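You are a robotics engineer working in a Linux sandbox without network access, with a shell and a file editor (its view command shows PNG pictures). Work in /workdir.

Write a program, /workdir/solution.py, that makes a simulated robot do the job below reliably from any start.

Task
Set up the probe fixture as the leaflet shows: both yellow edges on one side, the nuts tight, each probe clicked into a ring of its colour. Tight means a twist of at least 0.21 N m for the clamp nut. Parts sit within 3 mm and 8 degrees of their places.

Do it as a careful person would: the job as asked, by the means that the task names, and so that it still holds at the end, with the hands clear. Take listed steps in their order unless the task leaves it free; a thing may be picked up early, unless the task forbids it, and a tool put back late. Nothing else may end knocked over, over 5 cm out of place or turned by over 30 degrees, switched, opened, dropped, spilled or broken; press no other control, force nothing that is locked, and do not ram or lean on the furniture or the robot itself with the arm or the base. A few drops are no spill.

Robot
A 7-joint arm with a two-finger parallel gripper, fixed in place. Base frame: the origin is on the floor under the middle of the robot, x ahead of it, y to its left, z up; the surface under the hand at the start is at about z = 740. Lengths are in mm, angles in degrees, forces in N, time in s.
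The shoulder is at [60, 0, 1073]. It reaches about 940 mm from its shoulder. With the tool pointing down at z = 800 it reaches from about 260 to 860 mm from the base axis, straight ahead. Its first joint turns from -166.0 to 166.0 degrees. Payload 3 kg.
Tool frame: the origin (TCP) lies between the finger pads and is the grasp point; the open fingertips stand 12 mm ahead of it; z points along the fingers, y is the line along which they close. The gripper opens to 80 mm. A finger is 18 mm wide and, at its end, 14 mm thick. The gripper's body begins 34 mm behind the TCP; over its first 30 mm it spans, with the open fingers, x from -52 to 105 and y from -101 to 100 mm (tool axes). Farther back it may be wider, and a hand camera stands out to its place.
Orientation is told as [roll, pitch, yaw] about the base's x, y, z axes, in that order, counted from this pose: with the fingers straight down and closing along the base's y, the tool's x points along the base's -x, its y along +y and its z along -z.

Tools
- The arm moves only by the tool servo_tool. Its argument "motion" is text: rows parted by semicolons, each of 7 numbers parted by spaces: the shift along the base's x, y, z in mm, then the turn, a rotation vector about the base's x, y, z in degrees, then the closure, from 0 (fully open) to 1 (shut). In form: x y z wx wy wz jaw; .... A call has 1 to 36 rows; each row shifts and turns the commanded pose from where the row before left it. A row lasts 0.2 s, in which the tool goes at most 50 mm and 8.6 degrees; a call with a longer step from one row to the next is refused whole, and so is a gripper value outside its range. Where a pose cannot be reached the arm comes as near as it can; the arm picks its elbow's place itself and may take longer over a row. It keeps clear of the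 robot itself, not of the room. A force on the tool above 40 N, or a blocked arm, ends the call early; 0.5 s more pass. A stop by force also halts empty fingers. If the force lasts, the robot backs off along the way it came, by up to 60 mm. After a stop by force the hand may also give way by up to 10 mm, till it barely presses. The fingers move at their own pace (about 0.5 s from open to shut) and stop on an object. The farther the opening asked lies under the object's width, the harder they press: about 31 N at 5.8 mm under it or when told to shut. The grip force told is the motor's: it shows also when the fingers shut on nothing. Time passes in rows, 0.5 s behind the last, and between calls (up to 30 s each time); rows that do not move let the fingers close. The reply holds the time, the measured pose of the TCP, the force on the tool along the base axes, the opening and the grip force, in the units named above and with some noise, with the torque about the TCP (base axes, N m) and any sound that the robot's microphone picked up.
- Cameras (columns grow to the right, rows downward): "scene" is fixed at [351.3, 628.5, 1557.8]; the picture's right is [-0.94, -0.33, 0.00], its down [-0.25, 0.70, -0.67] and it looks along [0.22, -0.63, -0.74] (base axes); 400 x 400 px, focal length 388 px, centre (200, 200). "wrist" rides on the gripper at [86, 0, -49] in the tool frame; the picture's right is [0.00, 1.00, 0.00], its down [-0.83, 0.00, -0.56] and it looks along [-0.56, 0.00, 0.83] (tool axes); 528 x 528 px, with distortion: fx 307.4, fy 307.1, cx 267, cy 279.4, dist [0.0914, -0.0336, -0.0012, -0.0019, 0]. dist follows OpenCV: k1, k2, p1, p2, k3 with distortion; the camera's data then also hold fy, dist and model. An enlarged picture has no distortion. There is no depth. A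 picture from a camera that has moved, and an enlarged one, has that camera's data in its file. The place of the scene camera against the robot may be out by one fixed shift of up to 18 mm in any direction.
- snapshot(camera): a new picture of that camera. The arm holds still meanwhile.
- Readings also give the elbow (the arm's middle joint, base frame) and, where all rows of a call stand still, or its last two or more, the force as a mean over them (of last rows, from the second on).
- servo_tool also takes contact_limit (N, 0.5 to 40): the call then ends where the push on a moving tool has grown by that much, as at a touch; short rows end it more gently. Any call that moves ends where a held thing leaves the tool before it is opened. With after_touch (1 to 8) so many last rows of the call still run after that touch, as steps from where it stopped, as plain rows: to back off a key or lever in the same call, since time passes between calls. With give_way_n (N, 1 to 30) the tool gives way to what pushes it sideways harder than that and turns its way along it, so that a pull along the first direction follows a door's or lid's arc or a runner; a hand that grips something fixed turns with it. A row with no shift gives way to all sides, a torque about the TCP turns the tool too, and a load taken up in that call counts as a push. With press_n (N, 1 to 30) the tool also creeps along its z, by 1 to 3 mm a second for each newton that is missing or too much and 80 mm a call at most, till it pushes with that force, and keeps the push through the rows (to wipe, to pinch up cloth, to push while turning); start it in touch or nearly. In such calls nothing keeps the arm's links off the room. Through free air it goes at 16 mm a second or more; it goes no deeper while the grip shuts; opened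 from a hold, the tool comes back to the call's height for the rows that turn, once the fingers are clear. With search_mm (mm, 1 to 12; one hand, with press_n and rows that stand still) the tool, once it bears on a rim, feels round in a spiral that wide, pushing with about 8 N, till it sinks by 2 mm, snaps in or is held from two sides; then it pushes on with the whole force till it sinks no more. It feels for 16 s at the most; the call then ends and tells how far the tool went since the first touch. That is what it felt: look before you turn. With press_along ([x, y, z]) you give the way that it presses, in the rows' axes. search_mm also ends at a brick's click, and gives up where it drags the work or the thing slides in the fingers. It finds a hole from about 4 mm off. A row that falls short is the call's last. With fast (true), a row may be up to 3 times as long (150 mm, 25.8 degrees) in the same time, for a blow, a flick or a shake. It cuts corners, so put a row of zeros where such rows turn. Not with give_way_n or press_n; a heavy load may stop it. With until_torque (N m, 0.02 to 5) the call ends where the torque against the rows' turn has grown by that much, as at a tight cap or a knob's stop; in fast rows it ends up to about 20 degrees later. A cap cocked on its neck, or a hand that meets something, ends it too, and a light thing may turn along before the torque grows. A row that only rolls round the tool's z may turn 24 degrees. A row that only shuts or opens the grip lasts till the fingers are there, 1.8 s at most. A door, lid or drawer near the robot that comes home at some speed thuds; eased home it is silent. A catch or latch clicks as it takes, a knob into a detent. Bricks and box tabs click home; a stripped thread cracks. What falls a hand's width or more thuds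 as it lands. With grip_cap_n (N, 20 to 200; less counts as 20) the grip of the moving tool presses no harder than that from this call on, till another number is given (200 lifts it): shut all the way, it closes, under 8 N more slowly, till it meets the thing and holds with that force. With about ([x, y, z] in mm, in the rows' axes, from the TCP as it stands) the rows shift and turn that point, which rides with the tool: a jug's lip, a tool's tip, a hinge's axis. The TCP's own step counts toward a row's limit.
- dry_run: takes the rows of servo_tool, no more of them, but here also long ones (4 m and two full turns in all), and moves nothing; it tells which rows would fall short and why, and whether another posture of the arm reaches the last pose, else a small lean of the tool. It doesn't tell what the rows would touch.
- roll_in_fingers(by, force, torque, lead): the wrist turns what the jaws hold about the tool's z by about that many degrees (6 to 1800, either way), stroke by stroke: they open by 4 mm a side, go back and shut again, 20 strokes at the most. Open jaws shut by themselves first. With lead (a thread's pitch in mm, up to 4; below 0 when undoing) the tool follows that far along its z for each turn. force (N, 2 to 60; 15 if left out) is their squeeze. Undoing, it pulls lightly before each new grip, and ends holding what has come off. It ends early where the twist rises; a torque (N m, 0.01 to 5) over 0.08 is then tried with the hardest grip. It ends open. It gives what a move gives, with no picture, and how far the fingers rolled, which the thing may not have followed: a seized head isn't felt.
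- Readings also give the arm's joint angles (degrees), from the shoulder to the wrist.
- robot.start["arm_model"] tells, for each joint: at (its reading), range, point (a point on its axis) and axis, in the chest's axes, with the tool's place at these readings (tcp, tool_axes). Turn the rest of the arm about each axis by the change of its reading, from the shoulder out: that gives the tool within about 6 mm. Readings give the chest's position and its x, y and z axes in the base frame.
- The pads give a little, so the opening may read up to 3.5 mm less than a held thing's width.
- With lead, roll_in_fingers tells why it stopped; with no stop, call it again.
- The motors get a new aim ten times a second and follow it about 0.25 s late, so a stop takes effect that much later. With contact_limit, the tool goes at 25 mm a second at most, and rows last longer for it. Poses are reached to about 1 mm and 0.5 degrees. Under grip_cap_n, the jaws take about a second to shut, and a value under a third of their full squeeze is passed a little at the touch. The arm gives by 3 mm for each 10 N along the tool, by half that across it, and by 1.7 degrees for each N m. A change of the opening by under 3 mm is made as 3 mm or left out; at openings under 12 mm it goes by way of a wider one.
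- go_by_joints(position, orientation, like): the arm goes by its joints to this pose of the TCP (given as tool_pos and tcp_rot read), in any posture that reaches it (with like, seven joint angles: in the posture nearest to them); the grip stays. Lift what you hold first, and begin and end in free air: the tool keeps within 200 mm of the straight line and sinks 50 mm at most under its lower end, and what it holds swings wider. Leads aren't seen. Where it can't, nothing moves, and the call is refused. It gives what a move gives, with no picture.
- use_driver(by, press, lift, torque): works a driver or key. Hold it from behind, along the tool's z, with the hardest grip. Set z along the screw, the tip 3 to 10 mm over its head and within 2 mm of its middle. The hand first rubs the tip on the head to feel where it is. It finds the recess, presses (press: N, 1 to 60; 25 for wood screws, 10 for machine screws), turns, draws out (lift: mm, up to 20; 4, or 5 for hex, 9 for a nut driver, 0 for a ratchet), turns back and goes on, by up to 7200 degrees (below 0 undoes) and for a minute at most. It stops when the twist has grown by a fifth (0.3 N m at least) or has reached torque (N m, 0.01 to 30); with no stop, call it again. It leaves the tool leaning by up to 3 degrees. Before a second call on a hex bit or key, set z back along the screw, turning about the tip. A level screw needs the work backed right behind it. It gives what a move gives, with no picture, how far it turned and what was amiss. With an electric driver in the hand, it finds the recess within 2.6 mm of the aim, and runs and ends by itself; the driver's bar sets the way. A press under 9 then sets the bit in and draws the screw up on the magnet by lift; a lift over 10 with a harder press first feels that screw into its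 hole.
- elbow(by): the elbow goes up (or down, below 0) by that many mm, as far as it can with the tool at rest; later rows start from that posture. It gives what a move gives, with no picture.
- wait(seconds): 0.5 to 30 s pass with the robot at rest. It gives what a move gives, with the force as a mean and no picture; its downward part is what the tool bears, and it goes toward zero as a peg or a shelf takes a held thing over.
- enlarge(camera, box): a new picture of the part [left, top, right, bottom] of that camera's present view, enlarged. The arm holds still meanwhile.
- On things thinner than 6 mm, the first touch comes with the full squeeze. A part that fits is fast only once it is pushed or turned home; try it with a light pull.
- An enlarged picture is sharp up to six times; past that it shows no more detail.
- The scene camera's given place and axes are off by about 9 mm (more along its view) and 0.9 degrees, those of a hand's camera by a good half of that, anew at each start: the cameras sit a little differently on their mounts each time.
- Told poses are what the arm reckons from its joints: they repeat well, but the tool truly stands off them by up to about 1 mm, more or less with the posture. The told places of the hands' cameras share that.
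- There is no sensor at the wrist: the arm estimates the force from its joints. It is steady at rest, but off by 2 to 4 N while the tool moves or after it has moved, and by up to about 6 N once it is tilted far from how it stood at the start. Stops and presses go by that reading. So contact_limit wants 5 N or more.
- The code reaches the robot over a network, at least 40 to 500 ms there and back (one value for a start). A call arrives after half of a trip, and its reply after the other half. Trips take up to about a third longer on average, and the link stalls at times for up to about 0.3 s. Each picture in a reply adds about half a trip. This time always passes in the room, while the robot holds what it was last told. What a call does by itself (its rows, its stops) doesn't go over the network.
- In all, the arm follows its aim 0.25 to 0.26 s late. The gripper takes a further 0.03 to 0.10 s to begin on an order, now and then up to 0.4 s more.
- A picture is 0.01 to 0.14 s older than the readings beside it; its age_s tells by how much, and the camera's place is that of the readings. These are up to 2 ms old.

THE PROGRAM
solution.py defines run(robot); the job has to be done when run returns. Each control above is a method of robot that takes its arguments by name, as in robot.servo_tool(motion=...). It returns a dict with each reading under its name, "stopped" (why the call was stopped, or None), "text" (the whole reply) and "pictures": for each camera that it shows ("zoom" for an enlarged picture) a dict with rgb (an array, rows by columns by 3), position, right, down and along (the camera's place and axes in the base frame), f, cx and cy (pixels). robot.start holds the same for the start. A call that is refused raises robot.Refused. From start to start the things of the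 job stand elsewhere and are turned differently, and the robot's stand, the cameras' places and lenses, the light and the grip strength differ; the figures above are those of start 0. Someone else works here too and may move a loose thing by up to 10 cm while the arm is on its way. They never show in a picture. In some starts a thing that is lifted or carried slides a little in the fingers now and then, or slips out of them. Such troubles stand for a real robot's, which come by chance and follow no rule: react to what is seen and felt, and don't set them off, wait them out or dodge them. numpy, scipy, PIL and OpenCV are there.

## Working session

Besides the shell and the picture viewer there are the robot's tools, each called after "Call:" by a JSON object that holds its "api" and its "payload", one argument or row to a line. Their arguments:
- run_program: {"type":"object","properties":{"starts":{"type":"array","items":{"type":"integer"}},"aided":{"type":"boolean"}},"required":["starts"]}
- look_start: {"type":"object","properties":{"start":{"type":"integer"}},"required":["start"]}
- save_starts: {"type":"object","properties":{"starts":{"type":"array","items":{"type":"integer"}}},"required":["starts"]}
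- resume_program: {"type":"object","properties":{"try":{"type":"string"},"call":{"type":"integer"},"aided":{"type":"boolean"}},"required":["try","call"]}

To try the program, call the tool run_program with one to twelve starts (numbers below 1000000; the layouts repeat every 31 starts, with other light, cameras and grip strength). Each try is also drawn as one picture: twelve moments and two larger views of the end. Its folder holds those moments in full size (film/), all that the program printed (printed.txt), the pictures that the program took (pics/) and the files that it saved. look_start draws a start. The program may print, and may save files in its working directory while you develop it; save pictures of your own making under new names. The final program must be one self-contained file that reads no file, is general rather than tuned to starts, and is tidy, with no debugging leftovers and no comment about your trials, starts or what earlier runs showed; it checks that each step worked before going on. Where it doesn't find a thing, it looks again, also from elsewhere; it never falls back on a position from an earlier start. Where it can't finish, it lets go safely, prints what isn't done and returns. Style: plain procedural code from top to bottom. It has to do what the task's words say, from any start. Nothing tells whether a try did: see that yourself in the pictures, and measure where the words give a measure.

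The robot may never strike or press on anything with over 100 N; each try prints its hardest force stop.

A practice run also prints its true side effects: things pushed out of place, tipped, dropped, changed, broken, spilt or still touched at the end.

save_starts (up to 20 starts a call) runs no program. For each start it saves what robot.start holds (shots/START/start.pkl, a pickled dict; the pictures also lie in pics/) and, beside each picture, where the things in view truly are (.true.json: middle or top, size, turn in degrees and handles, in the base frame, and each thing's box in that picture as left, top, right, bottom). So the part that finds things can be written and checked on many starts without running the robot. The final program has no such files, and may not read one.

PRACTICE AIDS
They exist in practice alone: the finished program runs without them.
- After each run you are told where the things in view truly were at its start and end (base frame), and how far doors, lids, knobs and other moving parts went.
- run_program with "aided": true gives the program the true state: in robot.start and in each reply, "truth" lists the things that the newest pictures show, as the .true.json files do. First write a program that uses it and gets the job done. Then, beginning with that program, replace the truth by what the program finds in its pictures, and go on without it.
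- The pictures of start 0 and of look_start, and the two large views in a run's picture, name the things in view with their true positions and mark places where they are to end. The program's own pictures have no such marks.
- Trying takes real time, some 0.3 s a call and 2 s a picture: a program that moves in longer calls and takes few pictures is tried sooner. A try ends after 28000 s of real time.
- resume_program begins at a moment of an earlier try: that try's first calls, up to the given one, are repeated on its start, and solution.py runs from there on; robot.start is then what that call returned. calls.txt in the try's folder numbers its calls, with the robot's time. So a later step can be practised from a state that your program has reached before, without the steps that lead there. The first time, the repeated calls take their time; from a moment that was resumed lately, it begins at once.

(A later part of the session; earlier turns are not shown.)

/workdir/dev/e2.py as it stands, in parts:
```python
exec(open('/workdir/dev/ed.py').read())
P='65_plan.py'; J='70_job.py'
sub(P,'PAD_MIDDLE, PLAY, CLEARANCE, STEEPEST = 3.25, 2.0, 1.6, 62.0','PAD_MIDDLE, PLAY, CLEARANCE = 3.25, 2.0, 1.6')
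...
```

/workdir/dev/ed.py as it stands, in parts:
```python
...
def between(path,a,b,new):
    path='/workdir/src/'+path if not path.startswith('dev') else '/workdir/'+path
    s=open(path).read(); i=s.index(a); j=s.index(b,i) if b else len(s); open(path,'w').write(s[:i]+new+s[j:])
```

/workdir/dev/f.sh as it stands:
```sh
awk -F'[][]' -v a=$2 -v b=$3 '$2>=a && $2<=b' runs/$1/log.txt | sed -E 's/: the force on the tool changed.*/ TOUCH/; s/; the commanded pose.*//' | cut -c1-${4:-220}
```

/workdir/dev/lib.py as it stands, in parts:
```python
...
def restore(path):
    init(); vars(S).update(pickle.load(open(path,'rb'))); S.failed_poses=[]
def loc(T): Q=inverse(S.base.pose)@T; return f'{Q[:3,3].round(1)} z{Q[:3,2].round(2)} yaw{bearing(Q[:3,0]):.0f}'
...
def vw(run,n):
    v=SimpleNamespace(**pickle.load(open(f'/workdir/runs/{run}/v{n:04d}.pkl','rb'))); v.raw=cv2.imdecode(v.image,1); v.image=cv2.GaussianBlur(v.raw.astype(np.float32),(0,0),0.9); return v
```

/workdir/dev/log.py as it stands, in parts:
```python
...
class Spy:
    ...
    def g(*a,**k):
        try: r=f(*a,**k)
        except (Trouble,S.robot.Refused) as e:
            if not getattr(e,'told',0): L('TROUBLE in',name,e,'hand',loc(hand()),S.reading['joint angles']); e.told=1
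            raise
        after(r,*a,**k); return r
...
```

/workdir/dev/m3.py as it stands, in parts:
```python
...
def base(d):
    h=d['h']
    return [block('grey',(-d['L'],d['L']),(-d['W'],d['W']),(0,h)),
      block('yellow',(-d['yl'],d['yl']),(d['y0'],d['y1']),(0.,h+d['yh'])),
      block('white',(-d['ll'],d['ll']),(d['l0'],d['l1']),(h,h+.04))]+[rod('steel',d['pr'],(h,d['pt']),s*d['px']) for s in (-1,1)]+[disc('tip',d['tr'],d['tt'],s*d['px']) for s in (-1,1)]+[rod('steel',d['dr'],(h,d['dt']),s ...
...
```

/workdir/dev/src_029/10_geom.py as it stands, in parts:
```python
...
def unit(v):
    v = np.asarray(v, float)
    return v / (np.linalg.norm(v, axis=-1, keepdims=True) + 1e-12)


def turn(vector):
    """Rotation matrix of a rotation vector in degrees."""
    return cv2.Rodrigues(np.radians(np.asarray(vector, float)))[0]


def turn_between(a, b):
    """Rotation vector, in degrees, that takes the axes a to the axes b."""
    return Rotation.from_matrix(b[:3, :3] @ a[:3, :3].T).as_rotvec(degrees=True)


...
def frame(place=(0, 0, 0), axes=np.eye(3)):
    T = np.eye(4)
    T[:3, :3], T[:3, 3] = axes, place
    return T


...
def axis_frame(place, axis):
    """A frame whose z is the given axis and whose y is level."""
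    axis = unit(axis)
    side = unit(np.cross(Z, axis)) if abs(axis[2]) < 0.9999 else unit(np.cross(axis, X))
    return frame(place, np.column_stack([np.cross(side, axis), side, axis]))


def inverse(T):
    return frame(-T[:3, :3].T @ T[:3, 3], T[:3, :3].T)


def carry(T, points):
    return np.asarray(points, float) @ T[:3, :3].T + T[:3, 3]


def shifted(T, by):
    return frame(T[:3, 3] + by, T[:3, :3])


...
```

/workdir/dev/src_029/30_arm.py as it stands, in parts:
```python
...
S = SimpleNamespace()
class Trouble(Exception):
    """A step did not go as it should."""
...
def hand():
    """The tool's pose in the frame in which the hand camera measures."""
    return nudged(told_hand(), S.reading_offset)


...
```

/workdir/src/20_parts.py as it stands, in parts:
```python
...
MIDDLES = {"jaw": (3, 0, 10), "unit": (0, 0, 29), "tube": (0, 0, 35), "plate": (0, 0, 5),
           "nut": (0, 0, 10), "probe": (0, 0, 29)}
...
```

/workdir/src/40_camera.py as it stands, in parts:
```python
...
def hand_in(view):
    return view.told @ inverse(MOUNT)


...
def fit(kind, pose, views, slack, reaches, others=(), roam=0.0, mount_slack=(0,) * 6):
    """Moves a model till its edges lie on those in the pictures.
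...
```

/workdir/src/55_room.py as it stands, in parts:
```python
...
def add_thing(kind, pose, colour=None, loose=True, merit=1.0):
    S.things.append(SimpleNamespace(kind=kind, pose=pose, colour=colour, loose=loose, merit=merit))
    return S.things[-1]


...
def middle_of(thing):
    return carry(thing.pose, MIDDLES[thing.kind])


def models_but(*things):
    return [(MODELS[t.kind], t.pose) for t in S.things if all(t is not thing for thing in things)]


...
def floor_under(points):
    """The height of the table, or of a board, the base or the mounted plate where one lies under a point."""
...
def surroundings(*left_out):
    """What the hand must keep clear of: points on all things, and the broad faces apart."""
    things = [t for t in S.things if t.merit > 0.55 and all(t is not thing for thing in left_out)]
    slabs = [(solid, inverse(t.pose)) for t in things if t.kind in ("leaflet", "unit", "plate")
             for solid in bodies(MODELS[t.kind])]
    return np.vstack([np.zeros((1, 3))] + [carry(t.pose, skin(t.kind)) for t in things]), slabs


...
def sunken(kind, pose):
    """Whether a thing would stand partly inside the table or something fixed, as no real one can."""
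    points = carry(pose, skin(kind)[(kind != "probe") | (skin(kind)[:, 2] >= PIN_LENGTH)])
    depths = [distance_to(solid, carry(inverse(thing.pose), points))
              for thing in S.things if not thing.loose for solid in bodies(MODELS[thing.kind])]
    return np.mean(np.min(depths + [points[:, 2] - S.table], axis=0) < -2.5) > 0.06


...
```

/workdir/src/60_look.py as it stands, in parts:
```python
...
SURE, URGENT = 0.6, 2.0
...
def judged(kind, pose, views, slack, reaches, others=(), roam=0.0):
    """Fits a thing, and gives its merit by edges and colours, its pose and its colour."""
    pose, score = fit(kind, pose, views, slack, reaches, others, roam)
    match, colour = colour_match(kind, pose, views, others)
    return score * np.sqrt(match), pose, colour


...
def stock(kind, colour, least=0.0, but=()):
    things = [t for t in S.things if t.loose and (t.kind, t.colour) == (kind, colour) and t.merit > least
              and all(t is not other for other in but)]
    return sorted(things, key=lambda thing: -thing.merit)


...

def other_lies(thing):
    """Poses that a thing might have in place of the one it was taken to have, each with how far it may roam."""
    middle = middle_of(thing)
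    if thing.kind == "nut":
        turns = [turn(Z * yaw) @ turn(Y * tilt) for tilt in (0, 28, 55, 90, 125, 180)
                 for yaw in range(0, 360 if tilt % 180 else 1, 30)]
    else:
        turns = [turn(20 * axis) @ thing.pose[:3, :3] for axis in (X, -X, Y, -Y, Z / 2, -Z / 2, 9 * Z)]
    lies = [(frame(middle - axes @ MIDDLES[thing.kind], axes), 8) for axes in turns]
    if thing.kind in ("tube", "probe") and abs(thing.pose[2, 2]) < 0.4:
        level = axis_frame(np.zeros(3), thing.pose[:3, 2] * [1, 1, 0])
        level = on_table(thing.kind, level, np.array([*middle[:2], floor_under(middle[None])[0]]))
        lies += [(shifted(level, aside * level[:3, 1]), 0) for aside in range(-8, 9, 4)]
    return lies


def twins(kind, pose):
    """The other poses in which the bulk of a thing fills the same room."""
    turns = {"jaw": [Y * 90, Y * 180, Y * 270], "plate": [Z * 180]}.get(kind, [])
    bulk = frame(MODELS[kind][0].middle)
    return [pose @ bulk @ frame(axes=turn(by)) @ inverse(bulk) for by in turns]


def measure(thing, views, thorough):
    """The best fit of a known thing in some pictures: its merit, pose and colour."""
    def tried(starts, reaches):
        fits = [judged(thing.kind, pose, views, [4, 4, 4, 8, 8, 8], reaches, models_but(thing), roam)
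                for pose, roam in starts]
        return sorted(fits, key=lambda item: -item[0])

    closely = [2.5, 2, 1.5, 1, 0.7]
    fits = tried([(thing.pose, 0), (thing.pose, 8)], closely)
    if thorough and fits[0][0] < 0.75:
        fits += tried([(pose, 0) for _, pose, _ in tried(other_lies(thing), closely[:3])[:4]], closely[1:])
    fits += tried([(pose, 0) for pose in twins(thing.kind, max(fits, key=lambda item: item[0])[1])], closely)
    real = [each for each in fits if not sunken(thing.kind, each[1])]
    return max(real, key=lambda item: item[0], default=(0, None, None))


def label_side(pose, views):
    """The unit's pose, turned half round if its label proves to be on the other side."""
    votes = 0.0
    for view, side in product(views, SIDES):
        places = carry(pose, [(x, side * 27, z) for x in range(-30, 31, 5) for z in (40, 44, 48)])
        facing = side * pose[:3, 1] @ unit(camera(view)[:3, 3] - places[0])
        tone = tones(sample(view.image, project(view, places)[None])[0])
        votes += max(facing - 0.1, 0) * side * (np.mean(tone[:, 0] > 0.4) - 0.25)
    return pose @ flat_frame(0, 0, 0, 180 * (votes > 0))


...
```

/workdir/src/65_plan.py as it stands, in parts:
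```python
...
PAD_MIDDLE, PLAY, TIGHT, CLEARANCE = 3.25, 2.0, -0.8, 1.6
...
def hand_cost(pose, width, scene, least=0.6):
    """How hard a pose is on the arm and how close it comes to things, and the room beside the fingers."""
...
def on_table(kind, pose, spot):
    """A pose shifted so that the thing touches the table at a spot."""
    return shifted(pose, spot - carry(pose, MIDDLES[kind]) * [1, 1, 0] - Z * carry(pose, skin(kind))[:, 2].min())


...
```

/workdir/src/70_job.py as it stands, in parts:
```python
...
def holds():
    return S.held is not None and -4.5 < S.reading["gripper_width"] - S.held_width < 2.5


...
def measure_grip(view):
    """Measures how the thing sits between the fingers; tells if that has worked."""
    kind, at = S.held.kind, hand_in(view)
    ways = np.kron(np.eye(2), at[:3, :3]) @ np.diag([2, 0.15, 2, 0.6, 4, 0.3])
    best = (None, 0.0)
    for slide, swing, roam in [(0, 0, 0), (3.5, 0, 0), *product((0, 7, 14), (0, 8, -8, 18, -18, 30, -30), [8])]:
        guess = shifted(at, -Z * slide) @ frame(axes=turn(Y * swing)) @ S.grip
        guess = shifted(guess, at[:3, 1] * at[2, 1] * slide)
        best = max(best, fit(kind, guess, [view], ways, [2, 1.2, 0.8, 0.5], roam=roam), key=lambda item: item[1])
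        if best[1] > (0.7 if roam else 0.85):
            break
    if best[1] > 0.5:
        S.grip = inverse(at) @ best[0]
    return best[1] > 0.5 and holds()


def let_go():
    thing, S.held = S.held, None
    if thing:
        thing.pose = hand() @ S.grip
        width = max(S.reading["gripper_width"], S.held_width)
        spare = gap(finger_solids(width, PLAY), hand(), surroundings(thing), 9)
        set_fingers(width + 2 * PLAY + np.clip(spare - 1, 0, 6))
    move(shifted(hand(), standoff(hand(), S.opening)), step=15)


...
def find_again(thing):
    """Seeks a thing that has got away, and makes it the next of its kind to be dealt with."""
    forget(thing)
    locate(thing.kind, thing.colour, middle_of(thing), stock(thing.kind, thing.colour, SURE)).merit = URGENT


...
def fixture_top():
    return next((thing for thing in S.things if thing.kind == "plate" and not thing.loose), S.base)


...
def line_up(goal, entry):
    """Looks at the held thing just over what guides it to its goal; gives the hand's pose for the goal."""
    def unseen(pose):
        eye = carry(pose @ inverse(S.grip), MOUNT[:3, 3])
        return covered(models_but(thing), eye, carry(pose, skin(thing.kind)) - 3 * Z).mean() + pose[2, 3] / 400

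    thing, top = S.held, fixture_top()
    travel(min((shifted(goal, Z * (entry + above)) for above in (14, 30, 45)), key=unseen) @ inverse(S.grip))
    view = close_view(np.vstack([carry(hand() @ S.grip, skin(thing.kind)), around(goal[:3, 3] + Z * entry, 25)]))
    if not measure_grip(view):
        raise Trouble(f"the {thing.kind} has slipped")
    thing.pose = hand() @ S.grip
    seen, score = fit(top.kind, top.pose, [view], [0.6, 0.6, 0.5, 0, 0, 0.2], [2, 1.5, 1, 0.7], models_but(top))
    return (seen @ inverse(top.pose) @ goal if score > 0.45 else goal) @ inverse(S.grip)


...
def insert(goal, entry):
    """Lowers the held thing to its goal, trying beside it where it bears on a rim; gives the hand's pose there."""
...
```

View /workdir/m.png

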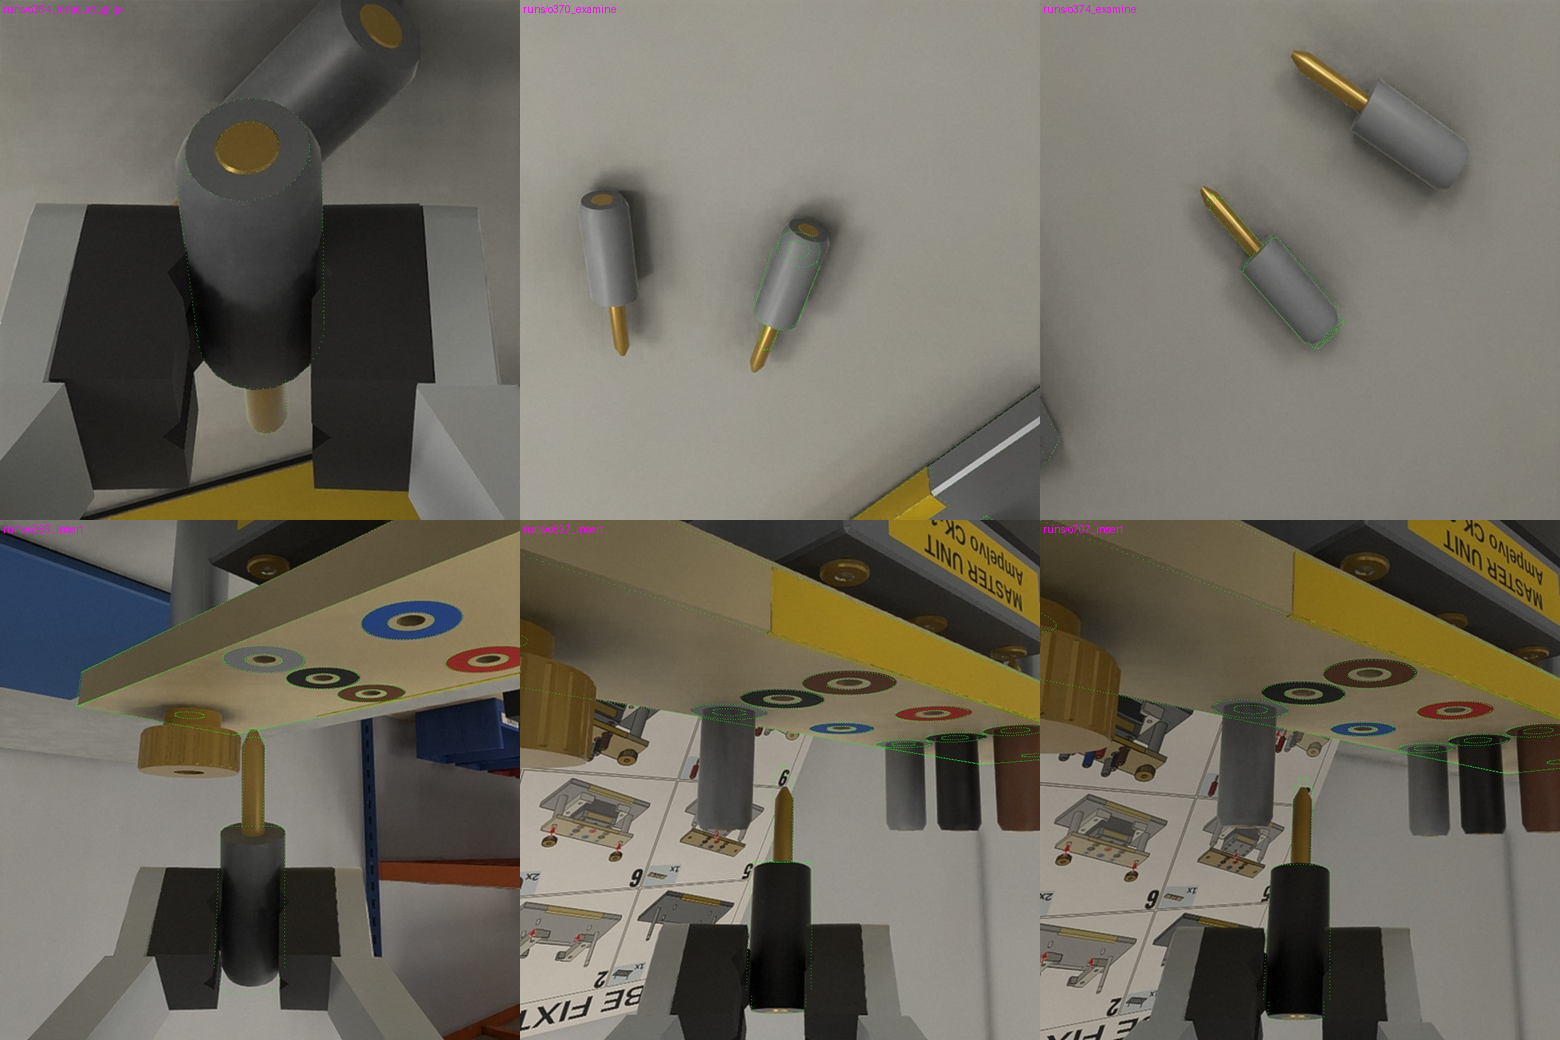

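```bash
cd /workdir; cat > /tmp/e7.py <<'E'
import sys; sys.path.insert(0,'dev'); from ed import *
between('60_look.py','def other_lies(','def twins(','''def other_lies(kind, pose):
    """Poses that a thing might have in place of the one it was taken to have, each with how far it may roam."""
    middle = carry(pose, MIDDLES[kind])
    if kind == "nut":
        turns = [turn(Z * yaw) @ turn(Y * tilt) for tilt in (0, 28, 55, 90, 125, 180)
                 for yaw in range(0, 360 if tilt % 180 else 1, 30)]
    else:
        turns = [turn(20 * axis) @ pose[:3, :3] for axis in (X, -X, Y, -Y, Z / 2, -Z / 2, Z, -Z, 9 * Z)]
    lies = [(frame(middle - axes @ MIDDLES[kind], axes), 8) for axes in turns]
    if kind in ("tube", "probe") and abs(pose[2, 2]) < 0.6:
        level = axis_frame(np.zeros(3), pose[:3, 2] * [1, 1, 0])
        level = on_table(kind, level, np.array([*middle[:2], floor_under(middle[None])[0]]))
        lies += [(level, 8)] + [(shifted(level, aside * level[:3, 1]), 0) for aside in range(-8, 9, 4)]
    return lies


''')
between('60_look.py','''    def tried(starts, reaches):''','''def label_side''','''    def tried(starts, reaches):
        return sorted((judged(kind, pose, views, [4, 4, 4, 8, 8, 8], reaches, models_but(thing), roam)
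                       for pose, roam in starts), key=lambda item: -item[0])

    def best():
        return max(fits, key=lambda item: item[0])

    kind, closely = thing.kind, [2.5, 2, 1.5, 1, 0.7]
    fits = tried([(thing.pose, 0), (thing.pose, 8)], closely)
    for again in (False, True):
        if thorough and best()[0] < 0.75:
            rough = tried(other_lies(kind, best()[1] if again else thing.pose), closely[:3])
            fits += tried([(pose, 0) for _, pose, _ in rough[:4]], closely[1:])
    fits += tried([(pose, 0) for pose in twins(kind, best()[1])], closely)
    fits = [each for each in fits if not sunken(kind, each[1])] + [(0, None, None)]
    return best()


''')
sub('70_job.py','middle_of(thing), stock(thing.kind, thing.colour, SURE)).merit = URGENT','middle_of(thing), stock(thing.kind, thing.colour)).merit = URGENT')
E
python /tmp/e7.py; ls runs/032_start11/s0[3-7]*; cat > dev/t59.py <<'E'
exec(open('/workdir/dev/lib.py').read())
run='032_start11'; ss=sorted(glob.glob(f'runs/{run}/s0*.pkl'))
def st(n): restore([s for s in ss if int(s[-8:-4])<=n][-1]); S.things=[t for t in S.things if not t.loose]
st(370); S.table_colour=S.lights[0][1]
t=add_thing('probe',S.base.pose@axis_frame(np.array([-55.7,-118.8,-1.4]),[-.8,-.46,.38]))
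m=measure(t,[vw(run,370),vw(run,374)],True); print(m[0],loc(m[1]))
def lp(p,z,yaw):
    z=unit(z); h=turn(Z*yaw)@X; x=unit(h-Z*(h@z)/z[2]); return frame(p,np.column_stack([x,np.cross(z,x),z]))
for n,hp,pp in ((386,lp([-86.,-136.3,16.5],[.44,.25,-.86],29.9),axis_frame(np.array([-55.7,-118.8,-1.4]),[-.8,-.46,.38])),(697,lp([-83.8,-147.7,16.5],[.35,.61,-.71],60),axis_frame(np.array([-63.1,-111.9,6.1]),[-.5,-.87,0])),(707,lp([-83.8,-147.7,16.5],[.35,.61,-.71],60),axis_frame(np.array([-63.1,-111.9,6.1]),[-.5,-.87,0]))):
    v=vw(run,n); at=hand_in(v); g=inverse(hp)@pp; g[1,3]=0
    ways = np.kron(np.eye(2), at[:3, :3]) @ np.diag([2, 0.15, 2, 0.6, 4, 0.3]); out=[]
    for slide, swing, roam in [(0, 0, 0), (3.5, 0, 0), *product((0, 7, 14), (0, 8, -8, 18, -18, 30, -30), [8])]:
        guess = shifted(at, -Z * slide) @ frame(axes=turn(Y * swing)) @ g
        p,s=fit('probe', guess, [v], ways, [2, 1.2, 0.8, 0.5], roam=roam); q=inverse(at)@p
        out.append((round(s,2),slide,swing,q[:3,3].round(1).tolist(),round(float(np.degrees(np.arctan2(q[0,2],-q[2,2]))),1)))
    print(n,out[0],*sorted(out)[::-1][:5],sep='\n  ')
E
python dev/t59.py
```

```text
runs/032_start11/s0322.pkl
runs/032_start11/s0515.pkl
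runs/032_start11/s0564.pkl
runs/032_start11/s0611.pkl
runs/032_start11/s0661.pkl
runs/032_start11/s0759.pkl
0.8011422526887718 [ -52.5 -118.7    5.7] z[-0.91 -0.42  0.  ] yaw-67
386
  (0.76, 0, 0, [20.8, -0.1, 33.5], -36.2)
  (0.88, 7, 18, [28.0, 0.2, 25.3], -58.3)
  (0.82, 0, 18, [28.0, 0.2, 25.4], -55.8)
  (0.77, 0, -8, [18.4, -0.2, 35.3], -31.3)
  (0.76, 0, 0, [20.8, -0.1, 33.5], -36.2)
  (0.76, 0, 0, [20.8, -0.1, 33.5], -36.2)
697
  (0.74, 0, 0, [19.9, 0.2, 39.4], -42.4)
  (0.97, 7, -30, [7.2, -0.2, 46.5], -20.2)
  (0.96, 0, -30, [6.9, -0.3, 46.7], -20.6)
  (0.9, 0, -18, [11.5, -0.1, 44.4], -28.3)
  (0.87, 0, -8, [15.8, 0.1, 42.2], -36.0)
  (0.83, 7, -18, [11.4, -0.0, 45.3], -27.4)
707
  (0.58, 0, 0, [20.5, 0.1, 38.9], -42.7)
  (0.96, 7, -30, [6.6, -0.2, 46.7], -19.6)
  (0.95, 0, -30, [6.2, -0.2, 46.9], -19.6)
  (0.87, 0, -18, [10.3, 0.0, 44.9], -26.9)
  (0.82, 14, -30, [6.9, -0.1, 46.7], -17.8)
  (0.76, 7, -18, [10.9, 0.0, 45.5], -27.6)
```

```bash
cd /workdir; cat > /tmp/e8.py <<'E'
import sys; sys.path.insert(0,'dev'); from ed import *
between('70_job.py','''    best = (None, 0.0)
    for slide''','''def let_go''','''    best = (0.0, 0.0, None)
    for slide, swing, roam in [(0, 0, 0), (3.5, 0, 0), *product((0, 7, 14), (0, 8, -8, 18, -18, 30, -30), [8])]:
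        guess = shifted(at, -Z * slide) @ frame(axes=turn(Y * swing)) @ S.grip
        guess = shifted(guess, at[:3, 1] * at[2, 1] * slide)
        pose, score = fit(kind, guess, [view], ways, [2, 1.2, 0.8, 0.5], roam=roam)
        doubt = np.linalg.norm(turn_between(at @ S.grip, pose)) / 400 + slide / 400
        best = max(best, (score - doubt, score, pose), key=lambda item: item[0])
        if best[0] > 0.9:
            break
    if best[1] > 0.5:
        S.grip = inverse(at) @ best[2]
    return best[1] > 0.5 and holds()


''')
sub('70_job.py','''    if not measure_grip(view):
        raise Trouble(f"the {thing.kind} has slipped")
    thing.pose = hand() @ S.grip
''','''    if not measure_grip(view) or (np.linalg.norm(turn_between(grip_before, S.grip)) > 10 and np.isinf(
            hand_cost(shifted(goal, 3 * Z) @ inverse(S.grip), S.held_width, surroundings(thing), TIGHT)[0])):
        raise Trouble(f"the {thing.kind} has slipped")
    thing.pose = hand() @ S.grip
''')
sub('70_job.py','''    thing, top = S.held, fixture_top()
''','''    thing, top, grip_before = S.held, fixture_top(), S.grip
''')
E
python /tmp/e8.py; bash dev/f.sh 032_start16 694 708 170 | grep -v 'settle\|board'; bash dev/f.sh 032_start7 370 385 170 | grep -v 'settle\|board';  bash dev/f.sh 032_start7 472 530 170 | grep -v 'settle\|board\|survey';  bash dev/f.sh 032_start1 825 862 170 | grep -v 'settle\|board\|survey'
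```

```text
[696] examine probe brown True 0.86 [  64.2 -109.8    6.3] z[ 0.53 -0.85 -0.  ] yaw31.0
[696] pick probe cost 3.67 w 12 spare 9 hand [  85.9 -144.9   16.4] z[-0.37  0.6  -0.71] yaw121.8 ->  [ 38.1 -26.8 116.3] z[-0.35  0.61 -0.71] yaw-59.9
[699]  fit confirm probe 0.94 d [-0.34  0.19 -0.01] w [-0.   0.   0.2]
[699]  fit confirm probe 0.94 d [-0.34  0.19 -0.01] w [-0.   0.   0.2]
[702]    servo_tool {'contact_limit': 8} z 755.8 F [-1.1, 1.2, -0.9] w 24.6 stops so far: 1, the hardest at 40 N | stopped in row 8: the force on the tool passed its limi
[704]  picked w 10.9 F [-0.3, 1.9, 0.3] 22.9
[707]  fit measure_grip probe 0.94 d [ 0.2   0.09 -0.15] w [-0.3 -0.9  0.1]
[707]  guide plate [ 0.21 -0.17 -0.15] 0.9
[373] examine probe black True 0.9 [433.6   6.7  14.1] z[-0.46 -0.89 -0.  ] yaw-29.6
[373] pick probe cost 4.93 w 12 spare 1.7 hand [418.6 -22.   22.7] z[ 0.06  0.12 -0.99] yaw-117.6 ->  [  83.  -136.6   14.4] z[-0.12  0.06 -0.99] yaw-28.2
[376]  fit confirm probe 0.93 d [0.18 0.   0.01] w [-0.  -0.   0.1]
[376]  fit confirm probe 0.93 d [0.18 0.   0.01] w [-0. -0.  0.]
[379]    servo_tool {'contact_limit': 8} z 762.4 F [1.0, -0.8, 2.3] w 16.4 stops so far: 1, the hardest at 40 N | stopped in row 9: the force on the tool passed its limit
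[381]  picked w 10.5 F [-0.8, -0.3, 2.9] 35.3
[384]  fit measure_grip probe 0.92 d [ 0.08 -0.01 -0.77] w [-0.  -0.1 -0. ]
[385]    servo_tool {'contact_limit': 8} z 754.1 F [-1.0, -1.2, 1.6] w 10.5 stops so far: 1, the hardest at 40 N
[472] examine probe grey True 0.93 [315.6 -62.   14.7] z[ 0.28  0.96 -0.01] yaw76.4
[472] pick probe cost 10.4 w 4 spare -0.3 hand [314.8 -64.8  21.7] z[-0.   -0.01 -1.  ] yaw73.9 ->  [  63.2 -107.7   12.8] z[-0. -0. -1.] yaw-58.4
[476]  fit confirm probe 0.96 d [-0.04  0.07 -0.  ] w [-0.  -0.   0.1]
[476]  fit confirm probe 0.96 d [-0.04  0.07 -0.  ] w [-0.  -0.   0.1]
[480]    servo_tool {'contact_limit': 8} z 771.1 F [-0.5, -1.3, 3.7] w 7.3 stops so far: 1, the hardest at 40 N | stopped in row 10 TOUCH
[484] TROUBLE in pick the fingers met something beside the probe hand [332.1 -22.  282.8] z[ 0.05  0.09 -0.99] yaw57.5 [-53.4, 16.0, 20.7, 107.5, -6.8, 51.9, -175.6]
[488]  fit follow_fixture plate 0.95 d [ 0.34 -0.15  0.12] w [ 0.   0.  -0.1]
[494] examine probe grey True 0.83 [315.7 -61.6  14. ] z[ 0.27  0.96 -0.  ] yaw77.2
[494] pick probe cost 12.2 w 4 spare -0.8 hand [316.3 -59.7  24.6] z[-0.17 -0.59 -0.79] yaw-105.9 ->  [  56.2 -122.2   16.4] z[-0.54  0.29 -0.79] yaw151.7
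[497]  fit confirm probe 0.89 d [-0.06 -0.17  0.  ] w [-0.  -0.  -0.3]
[497]  fit confirm probe 0.89 d [-0.06 -0.17  0.  ] w [-0.  -0.  -0.3]
[501]    servo_tool {'contact_limit': 8} z 768.6 F [0.3, 0.8, 0.7] w 7.3 stops so far: 1, the hardest at 40 N | stopped in row 9 TOUCH
[505] TROUBLE in pick the fingers met something beside the probe hand [323.5 -47.3 284.7] z[-0.   -0.1  -0.99] yaw-92.3 [-28.8, 16.1, -5.6, 103.2, -1.7, 65.7, -29.5]
[509]  fit follow_fixture plate 0.9 d [0.57 0.1  0.25] w [0.  0.  0.1]
[515] examine probe grey True 0.8 [315.7 -62.3  12.8] z[0.27 0.96 0.01] yaw75.4
[515] pick probe cost 8.65 w 4 spare 1.2 hand [316.9 -58.2  24.1] z[-0.1  -0.36 -0.93] yaw-105.8 ->  [  67.  -114.    17.1] z[-0.2   0.33 -0.92] yaw121.7
[518]  fit confirm probe 0.91 d [ 0.48 -0.54  0.01] w [-0.  -0.  -0.6]
[518]  fit confirm probe 0.91 d [ 0.48 -0.54  0.01] w [-0.  -0.  -0.6]
[522]    servo_tool {'contact_limit': 8} z 764.5 F [-0.2, -1.0, 1.5] w 7.3 stops so far: 1, the hardest at 40 N
[524]  picked w 2.8 F [0.9, -0.3, 2.1] 35.5
[527]  fit measure_grip probe 0.84 d [0.2  0.   0.04] w [-0.  -0.7  0. ]
[527]  fit measure_grip probe 0.33 d [-0.26 -0.   -0.42] w [ 0.   0.6 -0. ]
[527]  fit measure_grip probe 0.84 d [0.2  0.   0.04] w [-0.  -0.7  0. ]
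[528]    servo_tool {'contact_limit': 8} z 757.4 F [0.6, 0.0, 1.6] w 2.8 stops so far: 1, the hardest at 40 N
[825]    servo_tool {'contact_limit': 8} z 865.9 F [-1.6, -0.6, 3.7] w 10.7 
[825]  sink True left -2.6 off [0.07 0.48]
[825]  inserted, left -2.33
[826]    servo_tool {'contact_limit': 8} z 864.4 F [-0.2, 1.9, 7.7] w 10.7 
[834]    servo_tool {'contact_limit': 8} z 880.3 F [-0.1, 0.3, 1.8] w 0.0 
[835]    servo_tool {'contact_limit': 24.0} z 871.6 F [-4.5, 1.6, 21.9] w 0.0 heard: snap
[840]  fit follow_fixture plate 0.79 d [-0.41  1.46  0.2 ] w [0.  0.  0.3]
[840]  fit confirm probe 0.94 d [ 0.1  -0.09  1.72] w [-0.  -0.1 -0. ]
[840]  fit confirm probe 0.94 d [-0.1  -0.06 -1.89] w [-0.1 -0.3  0. ]
[840]  fit confirm probe 0.95 d [-0.3  -0.02 -5.51] w [-0.1 -0.4  0. ]
[840]  fit confirm probe 0.53 d [ 0.02  0.05 -0.44] w [-1.5  0.6 -0. ]
[840] TROUBLE in confirm the probe does not sit in its place hand [  0.6 -26.7 237.3] z[ 0.01  0.14 -0.99] yaw-97.1 [-27.1, 2.3, 19.0, 133.6, -0.5, 36.2, 0.2]
[844]  fit follow_fixture plate 0.86 d [0.12 0.11 0.23] w [ 0.   0.  -0.1]
[850] examine probe red True 0.62 [  0.4 -14.   76.3] z[-0.    0.01  1.  ] yaw0.9
[854]    servo_tool {'contact_limit': 8} z 880.7 F [0.1, 0.5, 1.7] w 0.0 
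[855]    servo_tool {'contact_limit': 24.0} z 871.8 F [-3.7, 0.0, 22.0] w 0.0 
[856]    servo_tool {'contact_limit': 30.0} z 871.8 F [-2.5, 0.7, 7.6] w 0.0 stops so far: 1, the hardest at 42 N | stopped in row 6: the force on the tool passed its lim
[861]  fit follow_fixture plate 0.81 d [0.05 0.19 0.23] w [0.  0.  0.1]
[861]  fit confirm probe 0.94 d [ 0.04 -0.1   1.21] w [-0.1  0.   0. ]
[861]  fit confirm probe 0.93 d [-0.16 -0.07 -2.41] w [-0.1 -0.2 -0. ]
[861]  fit confirm probe 0.63 d [-0.34 -0.05 -3.6 ] w [0.2 1.6 0. ]
[861]  fit confirm probe 0.47 d [-0.03  0.02 -1.2 ] w [-1.2  0.6 -0. ]
[861]  confirmed probe [ -0. -14.  75.] z[0. 0. 1.] yaw0.8 cpu 249 real 1643 t 1651.3
[861] == done red
[862] END
[862] memory 561
```

```bash
cd /workdir && ls && ls src dev runs | head -120 && wc -l src/*.py && awk 'length>120{print FILENAME": "FNR}' src/*.py
```

```text
b1.txt
dev
l0.png
l1.png
l2.png
m.png
m1.png
m2.png
mj-69.png
mj111.png
mn-65.png
mn115.png
mp.png
mq-133.png
mq47.png
mu.png
pics
runs
shots
solution.py
src
start0
dev:
D0.pkl
bench.py
build.py
cols.pkl
data1.py
data2.py
det.pkl
e1.py
e2.py
e3.py
e4.py
ed.py
exset.py
f.sh
lib.py
log.py
m1.py
m2.py
m3.py
m4.py
main1.py
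main2.py
meas.py
mini.py
mont.py
probes.pkl
r1.py
r2.py
r3.py
r4.py
r5.py
r6.py
refine.py
sim.py
src_021
src_023
src_024
src_026
src_029
t1.py
t10.py
t11.py
t12.py
t13.py
t14.py
t15.py
t16.py
t17.py
t18.py
t19.py
t2.py
t20.py
t21.py
t22.py
t23.py
t24.py
t25.py
t26.py
t27.py
t28.py
t29.py
t3.py
t30.py
t31.py
t32.py
t33.py
t34.py
t35.py
t36.py
t37.py
t38.py
t39.py
t4.py
t40.py
t41.py
t42.py
t43.py
t44.py
t45.py
t46.py
t47.py
t48.py
t5.py
t50.py
t51.py
t52.py
t53.py
t54.py
t55.py
t56.py
t57.py
t58.py
t59.py
t6.py
t7.py
t8.py
t9.py
tr.sh

runs:
020_start6
021_start0
021_start1
021_start4
021_start6
022_start1
022_start15
022_start21
022_start26
022_start28
022_start7
023_start0
023_start1
023_start21
023_start6
024_start0
024_start1
024_start12
024_start21
   12 src/00_head.py
  166 src/10_geom.py
   55 src/20_parts.py
  148 src/30_arm.py
  190 src/40_camera.py
  177 src/50_detect.py
  162 src/55_room.py
  371 src/60_look.py
  256 src/65_plan.py
  424 src/70_job.py
 1961 total
src/70_job.py: 248
```

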